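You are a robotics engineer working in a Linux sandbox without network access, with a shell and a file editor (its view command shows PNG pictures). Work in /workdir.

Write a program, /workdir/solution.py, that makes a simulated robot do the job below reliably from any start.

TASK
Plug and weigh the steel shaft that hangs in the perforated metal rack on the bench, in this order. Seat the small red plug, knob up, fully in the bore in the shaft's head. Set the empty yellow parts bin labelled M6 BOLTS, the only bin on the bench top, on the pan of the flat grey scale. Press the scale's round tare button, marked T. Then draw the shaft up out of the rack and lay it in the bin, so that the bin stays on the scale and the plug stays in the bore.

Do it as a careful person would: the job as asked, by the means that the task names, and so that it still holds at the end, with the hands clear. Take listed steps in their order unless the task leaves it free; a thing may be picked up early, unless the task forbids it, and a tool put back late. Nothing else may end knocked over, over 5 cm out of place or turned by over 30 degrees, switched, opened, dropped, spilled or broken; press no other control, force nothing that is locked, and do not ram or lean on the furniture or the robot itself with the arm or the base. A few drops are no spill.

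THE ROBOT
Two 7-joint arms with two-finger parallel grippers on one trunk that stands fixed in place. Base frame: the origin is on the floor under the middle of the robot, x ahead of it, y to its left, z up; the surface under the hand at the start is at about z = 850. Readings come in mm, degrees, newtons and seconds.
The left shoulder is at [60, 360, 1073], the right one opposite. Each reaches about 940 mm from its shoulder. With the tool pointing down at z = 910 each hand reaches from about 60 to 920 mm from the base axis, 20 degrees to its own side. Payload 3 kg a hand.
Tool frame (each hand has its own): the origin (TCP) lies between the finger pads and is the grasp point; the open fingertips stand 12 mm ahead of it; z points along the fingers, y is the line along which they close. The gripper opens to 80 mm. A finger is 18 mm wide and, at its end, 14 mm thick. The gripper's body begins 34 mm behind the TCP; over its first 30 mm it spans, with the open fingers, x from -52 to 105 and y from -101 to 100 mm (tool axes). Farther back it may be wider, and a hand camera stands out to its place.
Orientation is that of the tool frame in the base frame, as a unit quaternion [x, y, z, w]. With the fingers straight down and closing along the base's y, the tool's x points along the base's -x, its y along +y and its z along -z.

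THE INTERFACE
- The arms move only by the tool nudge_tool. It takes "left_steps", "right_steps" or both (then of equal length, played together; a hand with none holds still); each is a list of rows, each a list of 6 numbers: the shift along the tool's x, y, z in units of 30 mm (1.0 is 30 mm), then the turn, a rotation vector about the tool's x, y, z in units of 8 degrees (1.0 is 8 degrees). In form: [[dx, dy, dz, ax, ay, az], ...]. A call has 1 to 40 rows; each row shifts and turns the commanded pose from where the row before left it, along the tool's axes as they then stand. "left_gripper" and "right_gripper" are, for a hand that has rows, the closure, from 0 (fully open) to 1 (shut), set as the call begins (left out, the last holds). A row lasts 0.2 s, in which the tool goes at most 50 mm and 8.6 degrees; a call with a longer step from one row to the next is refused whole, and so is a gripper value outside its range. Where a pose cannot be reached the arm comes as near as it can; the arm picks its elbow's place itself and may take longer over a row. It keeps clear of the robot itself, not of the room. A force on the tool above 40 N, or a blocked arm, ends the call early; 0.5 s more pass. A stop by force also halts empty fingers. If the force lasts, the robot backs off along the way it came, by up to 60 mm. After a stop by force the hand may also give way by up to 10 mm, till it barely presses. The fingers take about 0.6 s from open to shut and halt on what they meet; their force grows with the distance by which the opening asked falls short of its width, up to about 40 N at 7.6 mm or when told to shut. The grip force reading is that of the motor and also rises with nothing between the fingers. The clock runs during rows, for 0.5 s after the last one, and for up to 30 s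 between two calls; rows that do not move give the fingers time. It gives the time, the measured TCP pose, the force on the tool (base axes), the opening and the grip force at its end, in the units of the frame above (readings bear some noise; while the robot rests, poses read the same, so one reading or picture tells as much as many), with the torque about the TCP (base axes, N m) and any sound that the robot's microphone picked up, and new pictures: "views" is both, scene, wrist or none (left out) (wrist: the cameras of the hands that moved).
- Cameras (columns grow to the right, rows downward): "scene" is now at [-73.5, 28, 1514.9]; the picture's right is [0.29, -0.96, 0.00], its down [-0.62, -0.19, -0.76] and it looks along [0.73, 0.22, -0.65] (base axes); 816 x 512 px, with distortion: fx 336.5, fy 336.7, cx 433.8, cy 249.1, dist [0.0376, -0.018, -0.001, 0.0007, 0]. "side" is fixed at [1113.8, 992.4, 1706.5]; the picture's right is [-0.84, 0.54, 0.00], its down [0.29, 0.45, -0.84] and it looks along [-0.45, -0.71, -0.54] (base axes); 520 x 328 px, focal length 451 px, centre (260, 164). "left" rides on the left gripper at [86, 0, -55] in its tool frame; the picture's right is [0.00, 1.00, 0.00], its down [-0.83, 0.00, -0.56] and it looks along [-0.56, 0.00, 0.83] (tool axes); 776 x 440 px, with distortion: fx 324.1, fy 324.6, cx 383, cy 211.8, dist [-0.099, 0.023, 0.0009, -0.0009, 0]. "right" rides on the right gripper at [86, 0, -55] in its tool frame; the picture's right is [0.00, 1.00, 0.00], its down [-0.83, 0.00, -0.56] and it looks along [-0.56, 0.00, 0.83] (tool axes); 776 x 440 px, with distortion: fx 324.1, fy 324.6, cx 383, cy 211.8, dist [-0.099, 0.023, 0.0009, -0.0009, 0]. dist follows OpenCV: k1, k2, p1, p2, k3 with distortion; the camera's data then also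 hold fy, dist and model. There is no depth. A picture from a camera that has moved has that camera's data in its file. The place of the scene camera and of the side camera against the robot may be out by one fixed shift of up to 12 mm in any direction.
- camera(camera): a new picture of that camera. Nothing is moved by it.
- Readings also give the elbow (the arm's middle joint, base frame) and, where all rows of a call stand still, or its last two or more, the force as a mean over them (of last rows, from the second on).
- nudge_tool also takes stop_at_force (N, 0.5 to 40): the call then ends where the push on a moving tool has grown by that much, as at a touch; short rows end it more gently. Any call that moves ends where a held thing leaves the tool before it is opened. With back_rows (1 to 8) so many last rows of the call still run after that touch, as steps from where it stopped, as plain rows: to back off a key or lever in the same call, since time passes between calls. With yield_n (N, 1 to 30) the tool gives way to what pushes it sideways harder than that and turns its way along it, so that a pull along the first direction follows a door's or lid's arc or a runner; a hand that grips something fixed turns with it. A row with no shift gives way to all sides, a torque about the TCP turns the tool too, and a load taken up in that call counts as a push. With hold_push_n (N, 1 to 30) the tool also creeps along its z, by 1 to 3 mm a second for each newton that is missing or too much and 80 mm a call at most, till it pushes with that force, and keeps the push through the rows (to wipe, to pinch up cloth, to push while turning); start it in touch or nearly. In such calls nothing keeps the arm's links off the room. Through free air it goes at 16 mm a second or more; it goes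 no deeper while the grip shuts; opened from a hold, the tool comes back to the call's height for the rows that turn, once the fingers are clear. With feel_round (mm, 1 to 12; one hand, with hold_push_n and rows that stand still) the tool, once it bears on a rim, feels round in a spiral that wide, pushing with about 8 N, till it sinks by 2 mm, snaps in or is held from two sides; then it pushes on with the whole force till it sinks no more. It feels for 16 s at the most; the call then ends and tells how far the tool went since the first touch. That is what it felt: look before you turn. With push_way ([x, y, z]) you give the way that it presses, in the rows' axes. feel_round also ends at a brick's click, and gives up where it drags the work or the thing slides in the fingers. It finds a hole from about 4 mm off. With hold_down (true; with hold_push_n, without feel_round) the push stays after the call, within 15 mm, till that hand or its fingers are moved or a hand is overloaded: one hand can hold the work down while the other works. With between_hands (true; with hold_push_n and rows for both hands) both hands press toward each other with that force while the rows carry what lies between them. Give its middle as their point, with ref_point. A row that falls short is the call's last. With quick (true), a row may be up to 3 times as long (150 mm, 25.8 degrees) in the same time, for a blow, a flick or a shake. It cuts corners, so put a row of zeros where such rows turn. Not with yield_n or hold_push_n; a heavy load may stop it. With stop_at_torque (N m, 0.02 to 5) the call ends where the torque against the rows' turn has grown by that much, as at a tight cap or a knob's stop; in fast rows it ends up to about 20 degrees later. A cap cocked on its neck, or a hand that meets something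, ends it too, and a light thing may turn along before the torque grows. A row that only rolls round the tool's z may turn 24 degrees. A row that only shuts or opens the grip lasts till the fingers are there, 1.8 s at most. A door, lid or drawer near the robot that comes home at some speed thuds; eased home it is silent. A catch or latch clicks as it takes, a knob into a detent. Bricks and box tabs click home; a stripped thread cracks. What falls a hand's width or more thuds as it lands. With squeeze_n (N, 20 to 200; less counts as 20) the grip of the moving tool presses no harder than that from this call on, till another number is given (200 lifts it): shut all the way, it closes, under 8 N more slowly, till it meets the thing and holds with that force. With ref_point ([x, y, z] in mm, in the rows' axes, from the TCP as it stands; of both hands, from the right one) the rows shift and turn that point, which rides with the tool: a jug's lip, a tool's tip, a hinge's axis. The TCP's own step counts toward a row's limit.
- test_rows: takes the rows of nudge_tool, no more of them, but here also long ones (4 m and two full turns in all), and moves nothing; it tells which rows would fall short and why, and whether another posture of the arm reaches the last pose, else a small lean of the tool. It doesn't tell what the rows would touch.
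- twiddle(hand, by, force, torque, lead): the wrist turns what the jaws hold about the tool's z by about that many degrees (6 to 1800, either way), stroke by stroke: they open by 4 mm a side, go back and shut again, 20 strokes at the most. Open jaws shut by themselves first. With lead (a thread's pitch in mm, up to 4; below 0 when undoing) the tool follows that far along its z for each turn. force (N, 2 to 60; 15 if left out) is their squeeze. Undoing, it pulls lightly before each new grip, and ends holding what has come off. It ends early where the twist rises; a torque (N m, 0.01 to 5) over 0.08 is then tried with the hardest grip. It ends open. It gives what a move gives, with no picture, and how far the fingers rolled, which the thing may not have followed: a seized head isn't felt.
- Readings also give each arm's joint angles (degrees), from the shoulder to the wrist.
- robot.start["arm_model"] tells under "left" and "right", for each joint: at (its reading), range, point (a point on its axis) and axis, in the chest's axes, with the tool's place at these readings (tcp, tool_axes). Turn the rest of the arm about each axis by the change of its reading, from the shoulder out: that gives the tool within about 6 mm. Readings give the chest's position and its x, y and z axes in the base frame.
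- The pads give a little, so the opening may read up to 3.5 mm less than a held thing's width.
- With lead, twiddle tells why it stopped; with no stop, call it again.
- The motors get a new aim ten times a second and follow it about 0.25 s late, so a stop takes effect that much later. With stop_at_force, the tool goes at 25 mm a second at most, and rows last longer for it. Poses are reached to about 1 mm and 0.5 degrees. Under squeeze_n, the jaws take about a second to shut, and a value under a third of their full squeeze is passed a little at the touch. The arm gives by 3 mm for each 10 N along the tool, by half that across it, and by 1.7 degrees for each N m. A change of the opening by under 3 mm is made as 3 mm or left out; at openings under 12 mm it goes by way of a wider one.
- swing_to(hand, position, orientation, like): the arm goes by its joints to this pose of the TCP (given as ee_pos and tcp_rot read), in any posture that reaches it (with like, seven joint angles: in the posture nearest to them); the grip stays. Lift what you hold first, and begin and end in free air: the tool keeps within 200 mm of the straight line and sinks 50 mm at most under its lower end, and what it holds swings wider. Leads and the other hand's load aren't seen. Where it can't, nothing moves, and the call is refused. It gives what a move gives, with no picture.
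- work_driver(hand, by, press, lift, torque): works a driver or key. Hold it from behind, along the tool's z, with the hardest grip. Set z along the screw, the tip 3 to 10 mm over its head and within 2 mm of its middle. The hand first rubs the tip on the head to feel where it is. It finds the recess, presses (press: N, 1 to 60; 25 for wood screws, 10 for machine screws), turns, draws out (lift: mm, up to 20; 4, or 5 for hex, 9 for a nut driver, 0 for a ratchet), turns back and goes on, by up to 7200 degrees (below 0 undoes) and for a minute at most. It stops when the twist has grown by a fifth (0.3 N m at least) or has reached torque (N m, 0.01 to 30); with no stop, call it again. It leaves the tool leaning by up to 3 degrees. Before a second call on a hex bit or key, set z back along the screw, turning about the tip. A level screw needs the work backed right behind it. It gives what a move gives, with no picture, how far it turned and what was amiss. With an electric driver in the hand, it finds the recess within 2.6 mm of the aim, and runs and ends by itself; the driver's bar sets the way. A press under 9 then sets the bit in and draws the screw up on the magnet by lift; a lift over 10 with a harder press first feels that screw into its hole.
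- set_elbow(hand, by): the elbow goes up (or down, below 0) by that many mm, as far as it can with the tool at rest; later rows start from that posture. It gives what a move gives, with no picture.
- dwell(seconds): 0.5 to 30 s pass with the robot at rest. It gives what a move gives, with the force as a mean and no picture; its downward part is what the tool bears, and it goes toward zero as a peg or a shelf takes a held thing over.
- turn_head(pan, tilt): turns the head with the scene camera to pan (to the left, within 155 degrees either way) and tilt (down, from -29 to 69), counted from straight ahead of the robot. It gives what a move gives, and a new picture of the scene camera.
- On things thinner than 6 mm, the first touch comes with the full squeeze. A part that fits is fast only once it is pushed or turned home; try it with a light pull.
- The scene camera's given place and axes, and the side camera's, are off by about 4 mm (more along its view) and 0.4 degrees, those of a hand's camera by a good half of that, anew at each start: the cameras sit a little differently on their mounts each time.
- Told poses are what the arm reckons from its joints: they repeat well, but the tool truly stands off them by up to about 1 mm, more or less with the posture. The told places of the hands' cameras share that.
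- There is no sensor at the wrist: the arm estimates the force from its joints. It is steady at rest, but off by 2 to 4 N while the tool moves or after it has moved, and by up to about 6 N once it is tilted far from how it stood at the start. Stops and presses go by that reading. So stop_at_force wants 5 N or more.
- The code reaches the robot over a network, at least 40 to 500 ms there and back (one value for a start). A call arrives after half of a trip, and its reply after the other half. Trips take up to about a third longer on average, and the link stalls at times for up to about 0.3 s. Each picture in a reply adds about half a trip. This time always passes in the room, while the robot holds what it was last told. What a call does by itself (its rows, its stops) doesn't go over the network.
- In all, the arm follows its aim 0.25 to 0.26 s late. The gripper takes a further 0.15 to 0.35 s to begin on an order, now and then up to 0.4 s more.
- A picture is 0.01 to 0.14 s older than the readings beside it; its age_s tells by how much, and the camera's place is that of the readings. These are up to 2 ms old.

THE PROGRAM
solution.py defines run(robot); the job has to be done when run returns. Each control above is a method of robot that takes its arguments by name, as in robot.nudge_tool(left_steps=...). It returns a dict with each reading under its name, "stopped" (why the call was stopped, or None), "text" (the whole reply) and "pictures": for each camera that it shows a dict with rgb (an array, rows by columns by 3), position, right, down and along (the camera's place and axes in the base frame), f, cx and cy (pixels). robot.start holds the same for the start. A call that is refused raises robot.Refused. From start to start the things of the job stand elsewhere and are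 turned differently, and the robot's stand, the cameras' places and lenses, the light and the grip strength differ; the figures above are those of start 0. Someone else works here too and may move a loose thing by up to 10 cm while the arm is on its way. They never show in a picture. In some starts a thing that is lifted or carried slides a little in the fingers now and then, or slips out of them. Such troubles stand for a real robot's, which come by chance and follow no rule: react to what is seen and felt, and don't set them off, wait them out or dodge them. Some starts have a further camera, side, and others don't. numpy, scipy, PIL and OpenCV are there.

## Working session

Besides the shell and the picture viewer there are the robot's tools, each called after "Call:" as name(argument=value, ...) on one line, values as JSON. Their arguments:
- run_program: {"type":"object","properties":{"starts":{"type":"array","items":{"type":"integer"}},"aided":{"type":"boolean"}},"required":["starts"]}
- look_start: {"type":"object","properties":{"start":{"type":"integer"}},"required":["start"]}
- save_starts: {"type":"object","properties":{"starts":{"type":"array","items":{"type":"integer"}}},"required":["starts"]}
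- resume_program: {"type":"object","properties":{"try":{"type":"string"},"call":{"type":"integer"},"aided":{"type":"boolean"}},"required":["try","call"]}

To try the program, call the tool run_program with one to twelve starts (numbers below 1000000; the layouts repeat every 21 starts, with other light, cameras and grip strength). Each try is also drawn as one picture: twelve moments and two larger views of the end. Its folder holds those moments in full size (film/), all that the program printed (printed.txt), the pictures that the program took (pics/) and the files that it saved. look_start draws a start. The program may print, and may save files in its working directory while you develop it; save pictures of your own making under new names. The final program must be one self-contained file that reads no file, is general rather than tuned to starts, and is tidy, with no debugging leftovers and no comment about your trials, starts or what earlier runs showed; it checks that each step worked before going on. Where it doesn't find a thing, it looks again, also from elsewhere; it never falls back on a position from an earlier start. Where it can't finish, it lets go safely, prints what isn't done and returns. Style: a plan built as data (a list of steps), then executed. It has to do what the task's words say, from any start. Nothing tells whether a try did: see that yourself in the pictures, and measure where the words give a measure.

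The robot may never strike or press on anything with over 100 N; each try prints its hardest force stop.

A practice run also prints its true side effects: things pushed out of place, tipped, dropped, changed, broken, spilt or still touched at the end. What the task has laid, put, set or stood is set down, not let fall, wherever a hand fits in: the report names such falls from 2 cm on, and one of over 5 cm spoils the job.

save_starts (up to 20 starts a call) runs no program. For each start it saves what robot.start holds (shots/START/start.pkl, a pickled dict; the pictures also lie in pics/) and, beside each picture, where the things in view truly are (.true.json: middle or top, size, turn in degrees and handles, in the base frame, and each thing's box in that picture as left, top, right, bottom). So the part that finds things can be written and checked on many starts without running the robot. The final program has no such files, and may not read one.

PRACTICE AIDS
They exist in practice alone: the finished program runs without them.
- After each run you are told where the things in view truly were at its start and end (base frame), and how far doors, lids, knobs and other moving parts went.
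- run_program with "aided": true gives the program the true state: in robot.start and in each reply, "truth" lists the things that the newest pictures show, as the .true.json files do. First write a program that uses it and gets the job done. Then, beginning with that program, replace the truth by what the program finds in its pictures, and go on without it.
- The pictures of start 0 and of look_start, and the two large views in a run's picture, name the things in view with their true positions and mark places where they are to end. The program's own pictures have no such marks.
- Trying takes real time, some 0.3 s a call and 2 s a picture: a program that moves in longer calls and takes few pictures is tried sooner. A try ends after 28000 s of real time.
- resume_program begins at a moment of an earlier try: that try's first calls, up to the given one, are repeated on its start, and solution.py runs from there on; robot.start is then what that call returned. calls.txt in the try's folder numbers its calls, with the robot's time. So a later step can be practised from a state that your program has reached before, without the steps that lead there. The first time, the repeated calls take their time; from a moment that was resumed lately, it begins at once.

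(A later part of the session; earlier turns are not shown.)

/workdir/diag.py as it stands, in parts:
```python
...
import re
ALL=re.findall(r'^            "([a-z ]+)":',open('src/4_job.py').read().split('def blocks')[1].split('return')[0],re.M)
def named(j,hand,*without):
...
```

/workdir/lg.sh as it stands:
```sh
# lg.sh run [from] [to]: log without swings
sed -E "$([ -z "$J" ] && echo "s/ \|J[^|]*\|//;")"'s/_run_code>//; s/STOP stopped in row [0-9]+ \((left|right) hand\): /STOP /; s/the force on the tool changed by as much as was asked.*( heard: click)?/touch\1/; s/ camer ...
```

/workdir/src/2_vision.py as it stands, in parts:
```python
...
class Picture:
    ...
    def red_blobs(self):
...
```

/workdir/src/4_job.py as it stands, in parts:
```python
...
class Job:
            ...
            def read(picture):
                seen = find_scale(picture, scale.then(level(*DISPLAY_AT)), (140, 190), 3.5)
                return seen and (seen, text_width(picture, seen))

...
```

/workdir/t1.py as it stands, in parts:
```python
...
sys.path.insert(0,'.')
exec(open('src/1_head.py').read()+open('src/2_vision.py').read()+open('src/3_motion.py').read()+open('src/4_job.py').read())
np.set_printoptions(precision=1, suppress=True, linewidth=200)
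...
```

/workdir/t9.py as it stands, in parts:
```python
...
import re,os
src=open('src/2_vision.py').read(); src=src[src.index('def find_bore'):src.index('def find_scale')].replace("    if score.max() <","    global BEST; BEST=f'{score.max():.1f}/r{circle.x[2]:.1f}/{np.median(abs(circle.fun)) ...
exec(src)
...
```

Call:
run_program(starts=[25,32,4,9,12,16,19,20])

```text
start 25: the program ran to its end; ended at 418 s after 206 calls; force stops 0; side effects: none; picture: runs/046_start25/film.png
truly, at the start (base frame, mm): red bore plug middle [766.0, -382.0, 867.0], turned -24.0 degrees; shaft bore at A4 top [900.0, 182.0, 999.0], turned -90.0 degrees; yellow parts bin middle [663.0, 310.0, 893.0], turned 5.0 degrees; kitchen scale pan top [723.0, -30.0, 868.0], turned -90.0 degrees; kitchen scale tare button middle [619.0, -85.0, 869.0], slid to -0.0 (shut 0.0, open 2.0); steel shaft middle [900.0, 182.0, 948.0], turned -16.0 degrees; kitchen scale middle [705.0, -30.0, 859.0], turned -90.0 degrees
truly, at the end (base frame, mm): red bore plug middle [715.0, 62.0, 900.0], turned 24.0 degrees; shaft bore at A4 top [716.0, 21.0, 895.0], turned -1.0 degrees; yellow parts bin middle [722.0, -34.0, 911.0], turned 179.0 degrees; kitchen scale pan top [723.0, -30.0, 868.0], turned -90.0 degrees; kitchen scale tare button middle [619.0, -85.0, 869.0], slid to -0.0 (shut 0.0, open 2.0); steel shaft middle [717.0, -30.0, 889.0], turned 11.0 degrees
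truly, parts that move: kitchen scale tare button slides from 0 (shut) to 2 (open) mm: -0 at the start, -0 to 1.7 on the way, -0 at the end; clamp wedge bolt slides from 0 (shut) to 72 (open) mm: 0 at the start, 0 to 0 on the way, 0 at the end; right bench drawer slides from 0 (shut) to 340 (open) mm: 0 at the start, 0 to 0 on the way, 0 at the end; left bench drawer slides from 0 (shut) to 340 (open) mm: 0 at the start, 0 to 0 on the way, 0 at the end; leak tester start button slides from 0 (shut) to 4 (open) mm: -0 at the start, -0 to -0 on the way, -0 at the end; leak tester power switch turns from 0 (shut) to 90 (open) degrees: 0 at the start, 0 to 0 on the way, 0 at the end; laser marker door turns from 0 (shut) to 115 (open) degrees: 0 at the start, 0 to 0 on the way, 0 at the end; laser marker start button slides from 0 (shut) to 4 (open) mm: -0 at the start, -0 to -0 on the way, -0 at the end
seat the plug in the shaft's bore: hook: dropped at [ -95.  -55. -116.]
set the bin on the scale: the fingers have no good hold of the bin
lay the shaft in the bin: the fingers have no good hold of the shaft
Done.

start 32: the program ran to its end; ended at 337 s after 179 calls; force stops 0; side effects: none; picture: runs/046_start32/film.png
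truly, at the start (base frame, mm): red bore plug middle [641.0, -707.0, 867.0], turned -22.0 degrees; shaft bore at A4 top [750.0, -168.0, 999.0], turned -90.0 degrees; yellow parts bin middle [575.0, 42.0, 893.0], turned -169.0 degrees; kitchen scale pan top [573.0, -380.0, 868.0], turned -90.0 degrees; kitchen scale tare button middle [469.0, -435.0, 869.0], slid to -0.0 (shut 0.0, open 2.0); steel shaft middle [750.0, -168.0, 948.0], turned -16.0 degrees; kitchen scale middle [555.0, -380.0, 859.0], turned -90.0 degrees
truly, at the end (base frame, mm): red bore plug middle [567.0, -283.0, 899.0], turned -163.0 degrees; shaft bore at A4 top [568.0, -324.0, 895.0], turned -3.0 degrees; yellow parts bin middle [576.0, -384.0, 911.0], turned 180.0 degrees; kitchen scale pan top [573.0, -380.0, 868.0], turned -90.0 degrees; kitchen scale tare button middle [469.0, -435.0, 869.0], slid to -0.0 (shut 0.0, open 2.0); steel shaft middle [570.0, -375.0, 890.0], turned 6.0 degrees
truly, parts that move: kitchen scale tare button slides from 0 (shut) to 2 (open) mm: -0 at the start, -0 to 1.7 on the way, -0 at the end; right bench drawer slides from 0 (shut) to 340 (open) mm: 0 at the start, 0 to 0 on the way, 0 at the end; clamp wedge bolt slides from 0 (shut) to 72 (open) mm: 0 at the start, 0 to 0 on the way, 0 at the end; leak tester start button slides from 0 (shut) to 4 (open) mm: -0 at the start, -0 to -0 on the way, -0 at the end; left bench drawer slides from 0 (shut) to 340 (open) mm: 0 at the start, 0 to 0 on the way, 0 at the end; leak tester power switch turns from 0 (shut) to 90 (open) degrees: 0 at the start, 0 to 0 on the way, 0 at the end
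seat the plug in the shaft's bore: the fingers have no good hold of the plug
seat the plug in the shaft's bore: the fingers have no good hold of the plug
Done.

start 4: the program ran to its end; ended at 505 s after 234 calls; force stops 0; side effects: none; picture: runs/046_start4/film.png
truly, at the start (base frame, mm): red bore plug middle [766.0, -382.0, 867.0], turned -24.0 degrees; shaft bore at A4 top [900.0, 182.0, 999.0], turned -90.0 degrees; yellow parts bin middle [663.0, 310.0, 893.0], turned 5.0 degrees; kitchen scale pan top [723.0, -30.0, 868.0], turned -90.0 degrees; kitchen scale tare button middle [619.0, -85.0, 869.0], slid to -0.0 (shut 0.0, open 2.0); steel shaft middle [900.0, 182.0, 948.0], turned -16.0 degrees
truly, at the end (base frame, mm): red bore plug middle [725.0, 60.0, 899.0], turned 19.0 degrees; shaft bore at A4 top [725.0, 19.0, 895.0], turned -4.0 degrees; yellow parts bin middle [733.0, -38.0, 911.0], turned 180.0 degrees; kitchen scale pan top [723.0, -30.0, 868.0], turned -90.0 degrees; kitchen scale tare button middle [619.0, -85.0, 869.0], slid to -0.0 (shut 0.0, open 2.0); steel shaft middle [725.0, -31.0, 890.0], turned 4.0 degrees
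truly, parts that move: kitchen scale tare button slides from 0 (shut) to 2 (open) mm: -0 at the start, -0 to 1.5 on the way, -0 at the end; clamp wedge bolt slides from 0 (shut) to 72 (open) mm: 0 at the start, 0 to 0 on the way, 0 at the end; right bench drawer slides from 0 (shut) to 340 (open) mm: 0 at the start, 0 to 0 on the way, 0 at the end; left bench drawer slides from 0 (shut) to 340 (open) mm: 0 at the start, 0 to 0 on the way, 0 at the end; leak tester start button slides from 0 (shut) to 4 (open) mm: -0 at the start, -0 to -0 on the way, -0 at the end; leak tester power switch turns from 0 (shut) to 90 (open) degrees: 0 at the start, 0 to 0 on the way, 0 at the end; laser marker door turns from 0 (shut) to 115 (open) degrees: 0 at the start, 0 to 0 on the way, 0 at the end
seat the plug in the shaft's bore: hook: dropped at [-105. -105. -121.]
Done.

start 9: the program ran to its end; ended at 285 s after 152 calls; force stops 0; side effects: none; picture: runs/046_start9/film.png
truly, at the start (base frame, mm): red bore plug middle [335.0, -274.0, 867.0], turned 65.0 degrees; shaft bore at A4 top [550.0, 232.0, 999.0], turned -90.0 degrees; yellow parts bin middle [357.0, 329.0, 893.0], turned -163.0 degrees; kitchen scale pan top [373.0, 20.0, 868.0], turned -90.0 degrees; kitchen scale tare button middle [269.0, -35.0, 869.0], slid to -0.0 (shut 0.0, open 2.0); steel shaft middle [550.0, 232.0, 948.0], turned -16.0 degrees; clamp wedge bolt middle [720.0, 590.0, 1138.0], slid to 0.0 (shut 0.0, open 72.0); inspection stamp middle [805.0, -55.0, 887.0], turned -90.0 degrees; black jar lid middle [870.0, -130.0, 934.0], turned -90.0 degrees; kitchen scale middle [355.0, 20.0, 859.0], turned -90.0 degrees
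truly, at the end (base frame, mm): red bore plug middle [376.0, 116.0, 899.0], turned 173.0 degrees; shaft bore at A4 top [376.0, 75.0, 895.0], turned -2.0 degrees; yellow parts bin middle [378.0, 15.0, 911.0], turned 179.0 degrees; kitchen scale pan top [373.0, 20.0, 868.0], turned -90.0 degrees; kitchen scale tare button middle [269.0, -35.0, 869.0], slid to -0.0 (shut 0.0, open 2.0); steel shaft middle [376.0, 25.0, 889.0], turned 9.0 degrees
truly, parts that move: kitchen scale tare button slides from 0 (shut) to 2 (open) mm: -0 at the start, -0 to 1.7 on the way, -0 at the end; clamp wedge bolt slides from 0 (shut) to 72 (open) mm: 0 at the start, 0 to 0 on the way, 0 at the end; right bench drawer slides from 0 (shut) to 340 (open) mm: 0 at the start, 0 to 0 on the way, 0 at the end; left bench drawer slides from 0 (shut) to 340 (open) mm: 0 at the start, 0 to 0 on the way, 0 at the end; leak tester start button slides from 0 (shut) to 4 (open) mm: -0 at the start, -0 to -0 on the way, -0 at the end
seat the plug in the shaft's bore: hook: dropped at [-126.  -69. -101.]
Done.

start 12: the program ran to its end; ended at 229 s after 136 calls; force stops 0; side effects: none; picture: runs/046_start12/film.png
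truly, at the start (base frame, mm): red bore plug middle [648.0, -243.0, 867.0], turned 110.0 degrees; shaft bore at A4 top [750.0, 332.0, 999.0], turned -90.0 degrees; yellow parts bin middle [538.0, 532.0, 893.0], turned -47.0 degrees; kitchen scale pan top [573.0, 120.0, 868.0], turned -90.0 degrees; kitchen scale tare button middle [469.0, 65.0, 869.0], slid to -0.0 (shut 0.0, open 2.0); steel shaft middle [750.0, 332.0, 948.0], turned -16.0 degrees; kitchen scale middle [555.0, 120.0, 859.0], turned -90.0 degrees
truly, at the end (base frame, mm): red bore plug middle [574.0, 27.0, 899.0], turned 2.0 degrees; shaft bore at A4 top [574.0, 67.0, 895.0], turned -177.0 degrees; yellow parts bin middle [578.0, 128.0, 911.0], turned 2.0 degrees; kitchen scale pan top [573.0, 120.0, 868.0], turned -90.0 degrees; kitchen scale tare button middle [469.0, 65.0, 869.0], slid to -0.0 (shut 0.0, open 2.0); steel shaft middle [574.0, 118.0, 890.0], turned -27.0 degrees
truly, parts that move: kitchen scale tare button slides from 0 (shut) to 2 (open) mm: -0 at the start, -0 to 1.6 on the way, -0 at the end; clamp wedge bolt slides from 0 (shut) to 72 (open) mm: 0 at the start, 0 to 0 on the way, 0 at the end; right bench drawer slides from 0 (shut) to 340 (open) mm: 0 at the start, 0 to 0 on the way, 0 at the end; leak tester start button slides from 0 (shut) to 4 (open) mm: -0 at the start, -0 to -0 on the way, -0 at the end; left bench drawer slides from 0 (shut) to 340 (open) mm: 0 at the start, 0 to 0 on the way, 0 at the end; leak tester power switch turns from 0 (shut) to 90 (open) degrees: 0 at the start, 0 to 0 on the way, 0 at the end
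seat the plug in the shaft's bore: the fingers have no good hold of the plug
lay the shaft in the bin: the fingers have no good hold of the shaft
Done.

start 16: the program ran to its end; ended at 582 s after 374 calls; force stops 0; side effects: none; picture: runs/046_start16/film.png
truly, at the start (base frame, mm): red bore plug middle [523.0, -723.0, 867.0], turned -149.0 degrees; shaft bore at A4 top [750.0, -168.0, 999.0], turned -90.0 degrees; yellow parts bin middle [533.0, -90.0, 893.0], turned 46.0 degrees; kitchen scale pan top [573.0, -380.0, 868.0], turned -90.0 degrees; kitchen scale tare button middle [469.0, -435.0, 869.0], slid to -0.0 (shut 0.0, open 2.0); steel shaft middle [750.0, -168.0, 948.0], turned -16.0 degrees; kitchen scale middle [555.0, -380.0, 859.0], turned -90.0 degrees
truly, at the end (base frame, mm): red bore plug middle [611.0, -216.0, 867.0], turned -84.0 degrees; shaft bore at A4 top [750.0, -168.0, 999.0], turned -90.0 degrees; yellow parts bin middle [528.0, 156.0, 893.0], turned 45.0 degrees; kitchen scale pan top [573.0, -380.0, 868.0], turned -90.0 degrees; kitchen scale tare button middle [469.0, -435.0, 869.0], slid to -0.0 (shut 0.0, open 2.0); steel shaft middle [750.0, -168.0, 948.0], turned -16.0 degrees
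truly, parts that move: kitchen scale tare button slides from 0 (shut) to 2 (open) mm: -0 at the start, -0 to -0 on the way, -0 at the end; clamp wedge bolt slides from 0 (shut) to 72 (open) mm: 0 at the start, 0 to 0 on the way, 0 at the end; right bench drawer slides from 0 (shut) to 340 (open) mm: 0 at the start, 0 to 0 on the way, 0 at the end; left bench drawer slides from 0 (shut) to 340 (open) mm: 0 at the start, 0 to 0 on the way, 0 at the end; leak tester start button slides from 0 (shut) to 4 (open) mm: -0 at the start, -0 to -0 on the way, -0 at the end; leak tester power switch turns from 0 (shut) to 90 (open) degrees: 0 at the start, 0 to 0 on the way, 0 at the end
seat the plug in the shaft's bore: hook: dropped at [-91. -30. -76.]
seat the plug in the shaft's bore: the fingers have no good hold of the plug
seat the plug in the shaft's bore: the fingers have no good hold of the plug
seat the plug in the shaft's bore: the fingers have no good hold of the plug
seat the plug in the shaft's bore: the fingers have no good hold of the plug
seat the plug in the shaft's bore: the fingers have no good hold of the plug
seat the plug in the shaft's bore: the fingers have no good hold of the plug
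seat the plug in the shaft's bore: the fingers have no good hold of the plug
seat the plug in the shaft's bore: the fingers have no good hold of the plug
seat the plug in the shaft's bore: the fingers have no good hold of the plug
seat the plug in the shaft's bore: the fingers have no good hold of the plug
seat the plug in the shaft's bore: the fingers have no good hold of the plug
seat the plug in the shaft's bore: the fingers have no good hold of the plug
seat the plug in the shaft's bore: the fingers have no good hold of the plug
Not done: seat the plug in the shaft's bore; set the bin on the scale; press the tare button; lay the shaft in the bin

start 19: the program ran to its end; ended at 608 s after 363 calls; force stops 0; side effects: none; picture: runs/046_start19/film.png
truly, at the start (base frame, mm): red bore plug middle [371.0, -447.0, 867.0], turned 56.0 degrees; shaft bore at A4 top [600.0, 82.0, 999.0], turned -90.0 degrees; yellow parts bin middle [415.0, 344.0, 893.0], turned -23.0 degrees; kitchen scale pan top [423.0, -130.0, 868.0], turned -90.0 degrees; kitchen scale tare button middle [319.0, -185.0, 869.0], slid to -0.0 (shut 0.0, open 2.0); steel shaft middle [600.0, 82.0, 948.0], turned -16.0 degrees; clamp wedge bolt middle [770.0, 440.0, 1138.0], slid to 0.0 (shut 0.0, open 72.0); red sealing clamp middle [841.0, 550.0, 1232.0], turned to 100.0 degrees (shut 0.0, open 100.0); kitchen scale middle [405.0, -130.0, 859.0], turned -90.0 degrees
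truly, at the end (base frame, mm): red bore plug middle [426.0, 4.0, 867.0], turned -178.0 degrees; shaft bore at A4 top [600.0, 82.0, 999.0], turned -90.0 degrees; yellow parts bin middle [415.0, 344.0, 893.0], turned -23.0 degrees; kitchen scale pan top [423.0, -130.0, 868.0], turned -90.0 degrees; kitchen scale tare button middle [319.0, -185.0, 869.0], slid to -0.0 (shut 0.0, open 2.0); steel shaft middle [600.0, 82.0, 948.0], turned -16.0 degrees
truly, parts that move: kitchen scale tare button slides from 0 (shut) to 2 (open) mm: -0 at the start, -0 to -0 on the way, -0 at the end; clamp wedge bolt slides from 0 (shut) to 72 (open) mm: 0 at the start, 0 to 0 on the way, 0 at the end; red sealing clamp turns from 0 (shut) to 100 (open) degrees: 100 at the start, 100 to 100 on the way, 100 at the end; right bench drawer slides from 0 (shut) to 340 (open) mm: 0 at the start, 0 to 0 on the way, 0 at the end
seat the plug in the shaft's bore: hook: dropped at [-136.  -51. -126.]
seat the plug in the shaft's bore: the fingers have no good hold of the plug
seat the plug in the shaft's bore: the fingers have no good hold of the plug
seat the plug in the shaft's bore: the fingers have no good hold of the plug
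seat the plug in the shaft's bore: the fingers have no good hold of the plug
seat the plug in the shaft's bore: the fingers have no good hold of the plug
seat the plug in the shaft's bore: the plug is not where it was
seat the plug in the shaft's bore: the plug is not where it was
seat the plug in the shaft's bore: the fingers have no good hold of the plug
seat the plug in the shaft's bore: the fingers have no good hold of the plug
seat the plug in the shaft's bore: the fingers have no good hold of the plug
seat the plug in the shaft's bore: the plug is not where it was
Not done: seat the plug in the shaft's bore; set the bin on the scale; press the tare button; lay the shaft in the bin

start 20: the program ran to its end; ended at 239 s after 134 calls; force stops 0; side effects: none; picture: runs/046_start20/film.png
truly, at the start (base frame, mm): red bore plug middle [565.0, -291.0, 867.0], turned 41.0 degrees; shaft bore at A4 top [800.0, 82.0, 999.0], turned -90.0 degrees; yellow parts bin middle [605.0, 248.0, 893.0], turned 79.0 degrees; kitchen scale pan top [623.0, -130.0, 868.0], turned -90.0 degrees; kitchen scale tare button middle [519.0, -185.0, 869.0], slid to -0.0 (shut 0.0, open 2.0); steel shaft middle [800.0, 82.0, 948.0], turned -16.0 degrees; kitchen scale middle [605.0, -130.0, 859.0], turned -90.0 degrees
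truly, at the end (base frame, mm): red bore plug middle [630.0, -228.0, 899.0], turned -151.0 degrees; shaft bore at A4 top [629.0, -187.0, 895.0], turned 179.0 degrees; yellow parts bin middle [628.0, -128.0, 911.0], turned 2.0 degrees; kitchen scale pan top [623.0, -130.0, 868.0], turned -90.0 degrees; kitchen scale tare button middle [519.0, -185.0, 869.0], slid to -0.0 (shut 0.0, open 2.0); steel shaft middle [628.0, -137.0, 889.0], turned -169.0 degrees
truly, parts that move: kitchen scale tare button slides from 0 (shut) to 2 (open) mm: -0 at the start, -0 to 1.6 on the way, -0 at the end; clamp wedge bolt slides from 0 (shut) to 72 (open) mm: 0 at the start, 0 to 0 on the way, 0 at the end; right bench drawer slides from 0 (shut) to 340 (open) mm: 0 at the start, 0 to 0 on the way, 0 at the end; leak tester start button slides from 0 (shut) to 4 (open) mm: -0 at the start, -0 to -0 on the way, -0 at the end; left bench drawer slides from 0 (shut) to 340 (open) mm: 0 at the start, 0 to 0 on the way, 0 at the end
seat the plug in the shaft's bore: hook: dropped at [-132.  -67. -121.]
Done.
```

```bash
cd /workdir && sh lg.sh 046_start16 20 125 | grep -v -E "swing |share|can_follow|picture '" | cut -c1-200
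```

```text
      find_loose_plug -> [ 522.8 -724.4  850. ] yaw -0.0 (0.1s)
 21 t=36 seat_plug>take_plug>move r [ 522.6 -725.1  911.5] F[ 0.2  0.6 -1.1] g50.0
 22 t=38 seat_plug>take_plug>feel r [ 522.8 -724.5  885.8] F[ 1.7 -0.1  1.2] g50.0
 23 t=41 take_plug>grasp>grip r [ 522.9 -724.6  885.9] F[ 1.3 -0.3  1.6] g11.0
 24 t=46 _drop>carry>move r [ 662.  -197.2  960.6] F[ 0.2 -0.5  3.3] g11.0
 25 t=48 seat_plug>_drop>grip r [ 662.  -197.2  960.6] F[ 0.1 -0.4  3.3] g30.0
 26 t=49 seat_plug>_drop>grip r [ 662.  -197.2  960.6] F[ 0.1 -0.4  3.4] g30.0
!!! seat the plug in the shaft's bore: hook: dropped at [-91. -30. -76.]
 27 t=51 attempt>make_safe>rise r [ 661.9 -197.2 1091.2] F[-1.3 -0.5  0.9] g30.0
 30 t=58 views>overview>head_picture turn_head {'pan': -27.4, 'tilt': 45.3}
      find_loose_plug -> [ 605.6 -222.   850. ] yaw -0.1 (0.1s)
      find_bin -> [530.5 -93.7 850. ] yaw -44.4 (0.1s)
      choose(0) -> None (0.0s)
      choose(168) -> None (0.3s)
      choose(52) -> None (0.2s)
      choose(392) -> None (0.6s)
      choose(0) -> None (0.0s)
      choose(168) -> None (0.3s)
      choose(52) -> None (0.2s)
      choose(392) -> None (0.6s)
      choose(1224) -> ('left', 17, 'wall=-1 spin=0 tilt=0 goal=-44/0@[527.7 155.8 850. ] sweep=0 under_way=None higher=35') (11.0s)
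 44 t=98 make_room>move_bin>move l [ 474.5 -143.1  976.3] F[0.  0.  1.6] g60.0
      refit_bin -> [539.  -96.3 850. ] yaw -44.3 (0.0s)
 46 t=99 make_room>move_bin>move l [ 475.4 -142.7  955.9] F[-0.1 -0.3  2.7] g60.0
 47 t=101 make_room>move_bin>feel l [ 475.5 -143.   920.8] F[ 0.4 -0.4  1.4] g60.0
 48 t=103 move_bin>grasp>grip l [ 475.6 -143.1  921. ] F[ 0.1 -1.1  1.5] g3.0
 49 t=107 _drop>carry>move l [471.8 107.1 936.6] F[-1.7  0.2 -0.3] g3.0
 50 t=109 move_bin>settle>feel l [473.  106.5 920.7] F[ 0.7 -0.7 -2. ] g3.0 STOP touch
 51 t=111 move_bin>settle>feel l [472.9 106.5 920.8] F[-0.1 -0.6 -1.7] g3.0 STOP touch
 52 t=113 move_bin>release>grip l [473.  106.4 920.8] F[ 0.2 -0.5  0.5] g36.0
 53 t=114 make_room>move_bin>rise l [472.6 106.5 965.8] F[-0.9 -0.5  1.8] g36.0
 54 t=115 make_room>move_bin>move l [ 472.9  107.3 1050.7] F[-1.7  0.4  2. ] g36.0
      choose(168) -> ('right', 17, 'hold=-180/135@[ 0.   0.  35.8] pick=-36 goal=bore put=-9 lean=0 steep=0 slant=0') (0.8s)
 60 t=127 approach_plug>sight_bore>move r [ 752.2 -167.5 1087.4] F[0.3 0.4 0.5] g80.0
      find_bore -> [ 751.  -168.1 1038. ] yaw 0.0 (0.0s)
 62 t=128 approach_plug>sight_bore>rise r [ 752.3 -167.5 1157.3] F[ 0.8 -0.5 -0.8] g80.0
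 66 t=133 approach_plug>hover_over_plug>move r [ 605.  -222.6  920.1] F[ 1.1  1.1 -0.4] g50.0
      find_loose_plug -> [ 610.1 -221.7  850. ] yaw -0.0 (0.1s)
 68 t=134 approach_plug>hover_over_plug>move r [ 610.7 -221.6  920.2] F[-0.3  2.  -0.2] g50.0
      find_loose_plug -> [ 609.8 -222.   850. ] yaw 0.0 (0.1s)
 70 t=136 seat_plug>take_plug>move r [ 609.6 -221.6  911. ] F[ 0.7 -0.2  1. ] g50.0
 71 t=138 seat_plug>take_plug>feel r [ 609.6 -222.1  885.7] F[0.5 0.9 1.2] g50.0
 72 t=140 take_plug>grasp>grip r [ 610.7 -222.5  885.6] F[1.5 1.2 2.1] g25.5
!!! seat the plug in the shaft's bore: the fingers have no good hold of the plug
 73 t=141 attempt>make_safe>grip r [ 610.7 -222.5  885.6] F[1.5 1.2 2.1] g25.5
 74 t=142 attempt>make_safe r [ 610.7 -222.5  885.6] F[1.4 1.2 2.1] g25.5
 75 t=143 make_safe>settle>feel r [ 610.7 -222.4  885.4] F[1.1 1.  2.3] g25.5 STOP touch
 76 t=144 make_safe>settle>feel r [ 610.7 -222.3  885.4] F[0.6 1.2 2.5] g25.5 STOP touch
 77 t=146 make_safe>release>grip r [ 610.8 -222.4  885.5] F[0.6 1.1 2.3] g50.5
 78 t=148 attempt>make_safe>rise r [ 610.6 -222.7 1015.1] F[ 0.3  0.8 -1.1] g50.5
      find_loose_plug -> [ 612.  -220.8  850. ] yaw -0.0 (0.1s)
      choose(168) -> ('right', 15, 'hold=-180/135@[ 0.   0.  35.8] pick=-11 goal=bore put=-9 lean=0 steep=0 slant=0') (0.7s)
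 84 t=156 approach_plug>sight_bore>move r [ 750.6 -168.3 1087.1] F[0.2 1.2 2.3] g79.5
      find_bore -> [ 751.2 -168.4 1038. ] yaw 0.0 (0.0s)
 86 t=157 approach_plug>sight_bore>rise r [ 750.5 -169.  1157. ] F[0.1 1.9 1.9] g79.5
 90 t=162 approach_plug>hover_over_plug>move r [ 611.9 -220.9  920. ] F[1.4 0.2 2.3] g49.5
      find_loose_plug -> [ 610.5 -220.2  850. ] yaw 0.0 (0.1s)
 92 t=164 seat_plug>take_plug>move r [ 611.  -220.2  911.2] F[0.7 1.2 1.9] g49.5
 93 t=166 seat_plug>take_plug>feel r [ 610.1 -219.9  885.6] F[ 0.2 -0.2  1.6] g49.5
 94 t=168 take_plug>grasp>grip r [ 610.1 -219.9  885.5] F[ 1.7 -0.4  3.8] g25.5
!!! seat the plug in the shaft's bore: the fingers have no good hold of the plug
 95 t=169 attempt>make_safe>grip r [ 610.1 -219.9  885.5] F[ 1.7 -0.4  3.8] g25.5
 96 t=170 attempt>make_safe r [ 610.1 -219.9  885.5] F[ 1.7 -0.4  3.8] g25.5
 97 t=171 make_safe>settle>feel r [ 610.1 -219.9  885.4] F[ 1.2 -0.8  1.6] g25.5 STOP touch
 98 t=173 make_safe>settle>feel r [ 610.  -219.9  885.4] F[ 2.2 -0.4  1.3] g25.5 STOP touch
 99 t=175 make_safe>release>grip r [ 610.1 -219.9  885.4] F[ 2.3 -0.3  1. ] g50.5
100 t=176 attempt>make_safe>rise r [ 610.1 -220.3 1015.4] F[ 1.4 -0.3  0.1] g50.5
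      find_loose_plug -> [ 612.3 -220.   850. ] yaw 0.0 (0.1s)
      choose(168) -> ('right', 14, 'hold=-180/150@[ 0.   0.  35.9] pick=-36 goal=bore put=-10 lean=0 steep=0 slant=0') (0.7s)
106 t=184 approach_plug>sight_bore>move r [ 751.1 -168.2 1087. ] F[ 0.1 -0.2  1.5] g79.5
      find_bore -> [ 751.9 -168.2 1038. ] yaw 0.0 (0.0s)
108 t=186 approach_plug>sight_bore>rise r [ 751.3 -168.2 1157.5] F[-2.1 -0.3  1.5] g79.5
113 t=192 approach_plug>hover_over_plug>move r [ 611.2 -220.5  920.3] F[-0.3 -1.5  0.5] g49.5
      find_loose_plug -> [ 611.4 -220.8  850. ] yaw 0.0 (0.9s)
115 t=194 seat_plug>take_plug>move r [ 611.9 -220.9  911.8] F[ 0.5 -0.4  0.8] g49.5
116 t=196 seat_plug>take_plug>feel r [ 612.2 -220.2  885.7] F[-0.6  1.2  1.7] g49.5
117 t=198 take_plug>grasp>grip r [ 612.2 -220.3  885.6] F[-0.6  1.3  1.7] g25.8
!!! seat the plug in the shaft's bore: the fingers have no good hold of the plug
118 t=200 attempt>make_safe>grip r [ 612.2 -220.3  885.6] F[-0.6  1.3  1.7] g25.8
119 t=200 attempt>make_safe r [ 612.2 -220.3  885.6] F[-0.6  1.3  1.7] g25.8
120 t=202 make_safe>settle>feel r [ 612.2 -220.2  885.5] F[-0.6  0.4  1.4] g25.8 STOP touch
121 t=203 make_safe>settle>feel r [ 612.2 -220.1  885.5] F[-0.4  1.2  0.8] g25.8 STOP touch
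122 t=205 make_safe>release>grip r [ 612.3 -220.1  885.6] F[-0.4  1.2  0.7] g50.8
123 t=207 attempt>make_safe>rise r [ 612.  -220.6 1015. ] F[0.4 1.6 0.7] g50.8
      find_loose_plug -> [ 613.3 -218.6  850. ] yaw -0.0 (0.1s)
      choose(168) -> ('left', 13, 'hold=-180/135@[ 0.   0.  35.8] pick=4 goal=bore put=-37 lean=0 steep=0 slant=0') (0.8s)
```

```bash
cd /workdir && sh lg.sh 046_start19 20 140 | grep -v -E "swing |share|can_follow|picture '" | cut -c1-200
```

```text
      find_bore -> [ 600.6   79.4 1038. ] yaw 0.0 (0.0s)
 21 t=40 approach_plug>sight_bore>rise l [ 599.2   82.5 1156.3] F[ 1.2 -0.1 -3. ] g79.9
 24 t=45 approach_plug>hover_over_plug>move l [ 369.9 -449.6  920.2] F[-0.2  0.1 -1.1] g50.0
      find_loose_plug -> [ 368.9 -446.4  850. ] yaw 0.0 (0.1s)
 26 t=47 approach_plug>hover_over_plug>move l [ 368.8 -446.7  919.7] F[ 0.3 -0.2 -1.6] g50.0
      find_loose_plug -> [ 368.7 -446.4  850. ] yaw -0.0 (0.1s)
 28 t=48 seat_plug>take_plug>move l [ 368.8 -445.8  911.7] F[ 0.6 -0.6 -0.4] g50.0
 29 t=50 seat_plug>take_plug>feel l [ 368.6 -446.9  885.3] F[ 0.4 -0.3  0.3] g50.0
 30 t=52 take_plug>grasp>grip l [ 368.6 -446.9  885.4] F[ 0.4 -0.5  0.3] g10.4
 31 t=58 _drop>carry>move l [462.6  28.6 911.5] F[ 0.5  0.4 -0.5] g10.6
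 32 t=60 seat_plug>_drop>grip l [462.5  28.6 911.5] F[ 0.5  0.3 -0.5] g29.7
 33 t=62 seat_plug>_drop>grip l [462.5  28.6 911.5] F[ 0.5  0.3 -0.4] g29.7
!!! seat the plug in the shaft's bore: hook: dropped at [-136.  -51. -126.]
 34 t=64 attempt>make_safe>rise l [ 462.1   29.  1041.2] F[ 0.5  0.3 -1. ] g29.7
 38 t=72 views>overview>head_picture turn_head {'pan': 4.5, 'tilt': 42.1}
      find_loose_plug -> [453.7  23.4 862.6] yaw -159.0 lean 76.0 (0.7s)
      choose(448) -> ('left', 7, 'hold=0/137@[-4.1  0.  22.4] pick=0 goal=spot put=-24 lean=22 steep=0 slant=0') (1.5s)
 47 t=88 approach_plug>hover_over_plug>move l [434.4  16.  905.5] F[-1.2  0.1 -1.3] g49.7
      find_loose_plug -> [451.6  21.1 862.6] yaw -159.7 lean 76.0 (0.8s)
 49 t=90 approach_plug>hover_over_plug>move l [431.9  13.7 907.1] F[-0.6  0.1 -2.1] g49.7
      find_loose_plug -> [451.3  20.9 862.6] yaw -159.2 lean 76.0 (0.8s)
 51 t=92 seat_plug>take_plug>move l [431.7  13.7 897.2] F[-0.2 -1.5 -1.2] g49.7
 52 t=94 seat_plug>take_plug>feel l [431.3  14.  872. ] F[ 0.7 -0.3 -1.8] g49.7
 53 t=96 take_plug>grasp>grip l [431.3  13.8 872.2] F[ 0.8 -0.6 -2.1] g32.8
 54 t=98 _drop>carry>move l [432.7  13.3 902.6] F[-1.4  0.7 -1.5] g0.0 STOP the held thing left the tool; the commanded pose is now the measured one
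!!! seat the plug in the shaft's bore: the fingers have no good hold of the plug
 55 t=99 attempt>make_safe>rise l [ 432.5   13.1 1032.6] F[ 0.2 -1.4 -1. ] g0.0
 58 t=105 views>overview>head_picture turn_head {'pan': 4.5, 'tilt': 42.1}
      find_loose_plug -> [408.5   2.9 850. ] yaw 0.0 (0.1s)
      choose(168) -> ('left', 19, 'hold=-180/150@[ 0.   0.  35.9] pick=4 goal=bore put=-2 lean=0 steep=0 slant=0') (0.9s)
 65 t=118 approach_plug>sight_bore>move l [ 600.1   79.7 1087.1] F[-0.3  0.1 -0.6] g79.9
      find_bore -> [ 601.9   79.9 1038. ] yaw 0.0 (0.0s)
 67 t=120 approach_plug>sight_bore>rise l [ 599.3   79.6 1157. ] F[ 1.7 -1.1 -2.4] g79.9
 70 t=124 approach_plug>hover_over_plug>move l [408.3   2.5 920.4] F[-0.4  0.2 -1.4] g50.0
      find_loose_plug -> [406.    0.8 850. ] yaw -0.0 (1.0s)
 72 t=126 approach_plug>hover_over_plug>move l [406.    1.2 919.6] F[ 0.4  1.1 -1.3] g50.0
      find_loose_plug -> [405.8   0.5 850. ] yaw 0.1 (1.1s)
 74 t=128 seat_plug>take_plug>move l [405.9   0.  911.7] F[ 0.   0.9 -0.9] g50.0
 75 t=130 seat_plug>take_plug>feel l [405.2   0.5 885.9] F[ 0.3  0.7 -0.1] g50.0
 76 t=133 take_plug>grasp>grip l [405.2   0.5 885.9] F[0.3 0.7 0. ] g25.4
!!! seat the plug in the shaft's bore: the fingers have no good hold of the plug
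 77 t=134 attempt>make_safe>grip l [405.2   0.5 885.9] F[0.3 0.7 0. ] g25.4
 78 t=135 attempt>make_safe l [405.2   0.5 885.9] F[0.3 0.7 0. ] g25.4
 79 t=136 make_safe>settle>feel l [405.2   0.4 885.8] F[0.4 0.7 0.1] g25.4 STOP touch
 80 t=138 make_safe>settle>feel l [405.1   0.4 885.8] F[0.4 0.3 0.1] g25.4 STOP touch
 81 t=140 make_safe>release>grip l [405.2   0.4 885.8] F[ 0.6  0.4 -0.4] g50.2
 82 t=142 attempt>make_safe>rise l [ 404.8    0.7 1015.6] F[-0.5  0.4 -3.7] g50.2
      find_loose_plug -> [408.2  -1.6 850. ] yaw -0.0 (0.1s)
      choose(168) -> ('right', 19, 'hold=-180/150@[ 0.   0.  35.9] pick=-4 goal=bore put=14 lean=0 steep=0 slant=0') (0.9s)
 91 t=160 approach_plug>sight_bore>move r [ 601.5   80.4 1087. ] F[0.5 1.7 3.4] g79.9
      find_bore -> [ 600.5   83.9 1038. ] yaw 0.0 (0.0s)
 93 t=162 approach_plug>sight_bore>rise r [ 601.3   80.5 1156.6] F[2.5 0.8 3.3] g79.9
 96 t=166 approach_plug>hover_over_plug>move r [407.6  -1.5 920.2] F[2.5 1.4 3. ] g50.0
      find_loose_plug -> [407.2   2.2 850. ] yaw -0.0 (0.9s)
 98 t=168 approach_plug>hover_over_plug>move r [407.4   2.3 920.1] F[3.1 1.5 4. ] g50.0
      find_loose_plug -> [406.9   1.9 850. ] yaw 0.0 (1.0s)
100 t=170 seat_plug>take_plug>move r [407.5   1.3 911.1] F[3.  2.4 3.7] g50.0
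101 t=172 seat_plug>take_plug>feel r [406.4   2.2 886. ] F[4.2 0.  2.7] g50.0
102 t=174 take_plug>grasp>grip r [406.5   2.1 886. ] F[4.1 0.1 2.7] g25.4
!!! seat the plug in the shaft's bore: the fingers have no good hold of the plug
103 t=176 attempt>make_safe>grip r [406.5   2.1 886. ] F[4.2 0.1 2.7] g25.4
104 t=177 attempt>make_safe r [406.5   2.1 886. ] F[4.2 0.1 2.6] g25.4
105 t=178 make_safe>settle>feel r [406.4   2.2 886. ] F[4.  0.7 2.9] g25.4 STOP touch
106 t=180 make_safe>settle>feel r [406.4   2.2 886. ] F[3.8 0.7 2.8] g25.4 STOP touch
107 t=182 make_safe>release>grip r [406.4   2.2 886. ] F[4.1 0.6 2.3] g50.4
108 t=184 attempt>make_safe>rise r [ 405.9    2.9 1016.1] F[1.7 2.6 3.8] g50.4
      find_loose_plug -> [409.    3.1 850. ] yaw -0.0 (0.1s)
      choose(168) -> ('left', 19, 'hold=-180/150@[ 0.   0.  35.9] pick=34 goal=bore put=-2 lean=0 steep=0 slant=0') (1.0s)
117 t=203 approach_plug>sight_bore>move l [ 600.7   84.8 1087.4] F[ 0.3 -1.  -1.1] g79.9
      find_bore -> [ 602.1   80.2 1038. ] yaw 0.0 (0.0s)
119 t=205 approach_plug>sight_bore>rise l [ 600.5   84.2 1157.1] F[ 0.2 -0.9 -2.3] g79.9
122 t=209 approach_plug>hover_over_plug>move l [408.8   2.5 920.7] F[-0.4 -0.1 -1. ] g50.0
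      find_loose_plug -> [407.5   1.2 850. ] yaw 0.0 (0.9s)
124 t=211 seat_plug>take_plug>move l [407.8   1.8 911.1] F[-0.2 -1.  -0.5] g50.0
125 t=212 seat_plug>take_plug>move l [407.3   1.  911.5] F[ 0.4 -0.5 -1.3] g50.0
126 t=214 seat_plug>take_plug>feel l [407.6   1.1 885.5] F[-0.9 -0.8 -0.8] g50.0
127 t=217 take_plug>grasp>grip l [407.6   1.3 885.6] F[-0.9 -0.8 -0.9] g25.6
!!! seat the plug in the shaft's bore: the fingers have no good hold of the plug
128 t=218 attempt>make_safe>grip l [407.7   1.3 885.6] F[-0.9 -0.8 -0.8] g25.6
129 t=219 attempt>make_safe l [407.7   1.3 885.6] F[-0.8 -0.8 -0.8] g25.6
130 t=221 make_safe>settle>feel l [407.7   1.2 885.5] F[-1.1 -0.8 -1. ] g25.6 STOP touch
131 t=222 make_safe>settle>feel l [407.6   1.1 885.5] F[-0.9 -0.8 -0.8] g25.6 STOP touch
132 t=224 make_safe>release>grip l [407.7   1.1 885.5] F[-0.9 -0.8 -0.8] g50.6
133 t=226 attempt>make_safe>rise l [ 407.3    0.3 1016.1] F[ 0.3 -0.3 -2.8] g50.6
      find_loose_plug -> [409.6  -1.2 850. ] yaw 0.0 (0.1s)
      choose(168) -> ('right', 18, 'hold=-180/150@[ 0.   0.  35.9] pick=-34 goal=bore put=-11 lean=0 steep=0 slant=0') (1.0s)
```

```bash
cd /workdir && cat mont.py; ls runs/046_start16/pics | grep png | head -30 | tr '\n' ' '; echo; ls runs/046_start19/pics | grep png | head -30 | tr '\n' ' '; cat dev/logger.py | head -90
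```

```text
import sys, cv2, numpy as np
def mont(files, out, cols, scale=1.0):
    ims=[cv2.imread(f) for f in files]
    h=max(i.shape[0] for i in ims); w=max(i.shape[1] for i in ims)
    rows=(len(ims)+cols-1)//cols
    M=np.zeros((rows*h,cols*w,3),np.uint8)
    for k,(i,f) in enumerate(zip(ims,files)):
        i=i.copy(); cv2.putText(i,f[-40:],(3,12),0,0.45,(0,255,0),1)
        M[k//cols*h:k//cols*h+i.shape[0],k%cols*w:k%cols*w+i.shape[1]]=i
    if scale!=1: M=cv2.resize(M,None,fx=scale,fy=scale,interpolation=cv2.INTER_AREA if scale<1 else cv2.INTER_CUBIC)
    cv2.imwrite(out,M)
if __name__=='__main__':
    mont(sys.argv[4:],sys.argv[1],int(sys.argv[2]),float(sys.argv[3]))
000_left.png 000_right.png 000_scene.png 000_side.png 004_scene.png 007_right.png 009_right.png 012_right.png 017_right.png 023_right.png 025_right.png 039_scene.png 041_left.png 045_right.png 048_right.png 050_right.png 058_left.png 078_right.png 085_right.png 087_right.png 100_right.png 106_right.png 112_right.png 125_right.png 131_right.png 138_right.png 151_right.png 160_left.png 167_left.png 169_left.png 
000_left.png 000_right.png 000_scene.png 000_side.png 003_scene.png 006_left.png 009_left.png 016_right.png 025_left.png 031_left.png 033_left.png 048_scene.png 053_left.png 060_left.png 063_left.png 073_scene.png 076_left.png 082_left.png 088_left.png 090_left.png 107_right.png 113_right.png 119_right.png 121_right.png 138_left.png 143_left.png 149_left.png 166_right.png 172_right.png 178_right.png 

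# ---- dev logger
import sys, time, traceback
np.set_printoptions(precision=1, suppress=True, linewidth=220)
_LOG = open("log.txt", "w")
_T = {}
_N = [0]
def _log(*a):
    print(*a, file=_LOG, flush=True)
def _p(p):
    if p is None: return "None"
    return f"{p.at} yaw {p.yaw:.1f}" + ("" if p.lean < 0.3 else f" lean {p.lean:.1f}")
_NAMES = {'red bore plug': 'plug', 'steel shaft': 'shaft', 'yellow parts bin': 'bin', 'kitchen scale pan': 'pan'}
def _truth(r):
    for t in r.get("truth") or []:
        n = _NAMES.get(t.get("name"))
        if n:
            v = (np.round(t.get("centre", t.get("top")), 1).tolist(), t.get("yaw"), t.get("tilt"))
            old = _T.get(n)
            if old is None or length(np.array(old[0]) - v[0]) > 0.9 or abs((old[1] or 0) - (v[1] or 0)) > 1:
                _log("          TRUE", n, *v)
                _T[n] = v
_call = Body.call
def _logged(self, control, **a):
    if not _N[0]: _truth(self.robot.start)
    _N[0] += 1
    try:
        r = _call(self, control, **a)
    except Setback as e:
        _log("  REFUSED", control, e); raise
    who = [f.name for f in traceback.extract_stack()[:-1] if f.name not in ("call", "nudge", "follow", "run", "perform", "<module>", "wrapped", "_logged", "<lambda>")][-3:]
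    h = a.get("hand") or next((k[:-6] for k in a if k.endswith("_steps")), None)
    s = f"{_N[0]:3d} t={self.readings.get('clock', 0):.0f} {'>'.join(who)}"
    if control == "test_rows":
        s += " test " + str(r.get(h + " hand would fall short", "ok"))[:230]
    elif h:
        p = self.pose(h)
        s += f" {h[0]} {p.at} F{np.array(r[h + '_force'])} g{r[h + '_finger_gap']}"
        if control == "swing_to": s += f" dJ{abs(self.joints(h) - a["like"]).max():.0f}"
        else: s += " |J" + ",".join(f"{v:.0f}" for v in self.joints(h)) + "|"
        if r["stopped"]: s += " STOP " + r["stopped"][:110]
        i = r["text"].find("heard")
        if i >= 0: s += " " + r["text"][i:i + 60].split("\n")[0]
    else:
        s += f" {control} {a}"
    _log(s); _truth(r)
    return r
Body.call = _logged
def _wrap(name):
    f = globals()[name]
    def wrapped(*a, **k):
        t = time.process_time(); r = f(*a, **k)
        _log(f"      {name} -> {_p(r) if isinstance(r, Pose) else r} ({time.process_time() - t:.1f}s)")
        return r
    globals()[name] = wrapped
for _n in [n for n in list(globals()) if n.startswith(("find_", "refit_")) or n in ("text_width", "shows_laid_plug")]:
    _wrap(_n)
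_best = best_pose
def best_pose(fits, least):
    if fits: _log(f"        share {max(f.share for f in fits):.2f}/{least}")
    return _best(fits, least)
_choose = Body.choose
def _chosen(self, options, *a, **k):
    t = time.process_time(); r = _choose(self, options, *a, **k)
    if r is None or r.choice is not None:
        _log(f"      choose({len(options)}) ->", r and (r.hand, round(r.score), " ".join(f"{k}={v:.0f}" if isinstance(v, (float, int)) else f"{k}={v.yaw:.0f}/{v.lean:.0f}@{v.at}" if isinstance(v, Pose) else f"{k}={v}" for k, v in r.choice._asdict().items())), f"({time.process_time() - t:.1f}s)")
    return r
Body.choose = _chosen
_print = print
def print(*a, **k):
    _print(*a, **k)
    if "file" not in k: _print("!!!", *a, file=_LOG, flush=True)
```

```bash
cd /workdir && cat > /tmp/crop.py <<'E'
import sys, json, numpy as np, cv2
sys.path.insert(0,'/workdir')
import importlib.util
src=''.join(open(f'/workdir/src/{n}').read() for n in ('1_head.py','2_vision.py','3_motion.py','4_job.py'))
S={}; exec(compile(src,'sol','exec'),S)
def load(f):
    d=json.load(open(f[:-4]+'.json')); d['rgb']=cv2.imread(f)[:,:,::-1].copy(); return S['Picture'](d)
def crops(files,out,r=45,z=4,cols=6):
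    ims=[]
    for f in files:
        p=load(f); b=p.red_blobs()
        b=[x for x in b if x.area<9000]
        im=cv2.imread(f); im=cv2.copyMakeBorder(im,r,r,r,r,cv2.BORDER_CONSTANT)
        x,y=(b[0].middle.round().astype(int) if b else (100,100))
        c=cv2.resize(im[y:y+2*r,x:x+2*r],None,fx=z,fy=z,interpolation=cv2.INTER_CUBIC)
        cv2.putText(c,f.replace('runs/','').replace('/pics','')[-26:],(2,12),0,0.4,(0,255,0),1); ims.append(c)
    while len(ims)%cols: ims.append(np.zeros_like(ims[0]))
    cv2.imwrite(out,np.vstack([np.hstack(ims[i:i+cols]) for i in range(0,len(ims),cols)]))
if __name__=='__main__':
    crops(sys.argv[2:],sys.argv[1],r=45,z=2.8,cols=5)
E
python3 /tmp/crop.py /tmp/c.png runs/046_start16/pics/{012,023,045,085,087}_right.png runs/046_start19/pics/{016_right,031_left,076_left,088_left,119_right}.png
```

```text
(no output)
```

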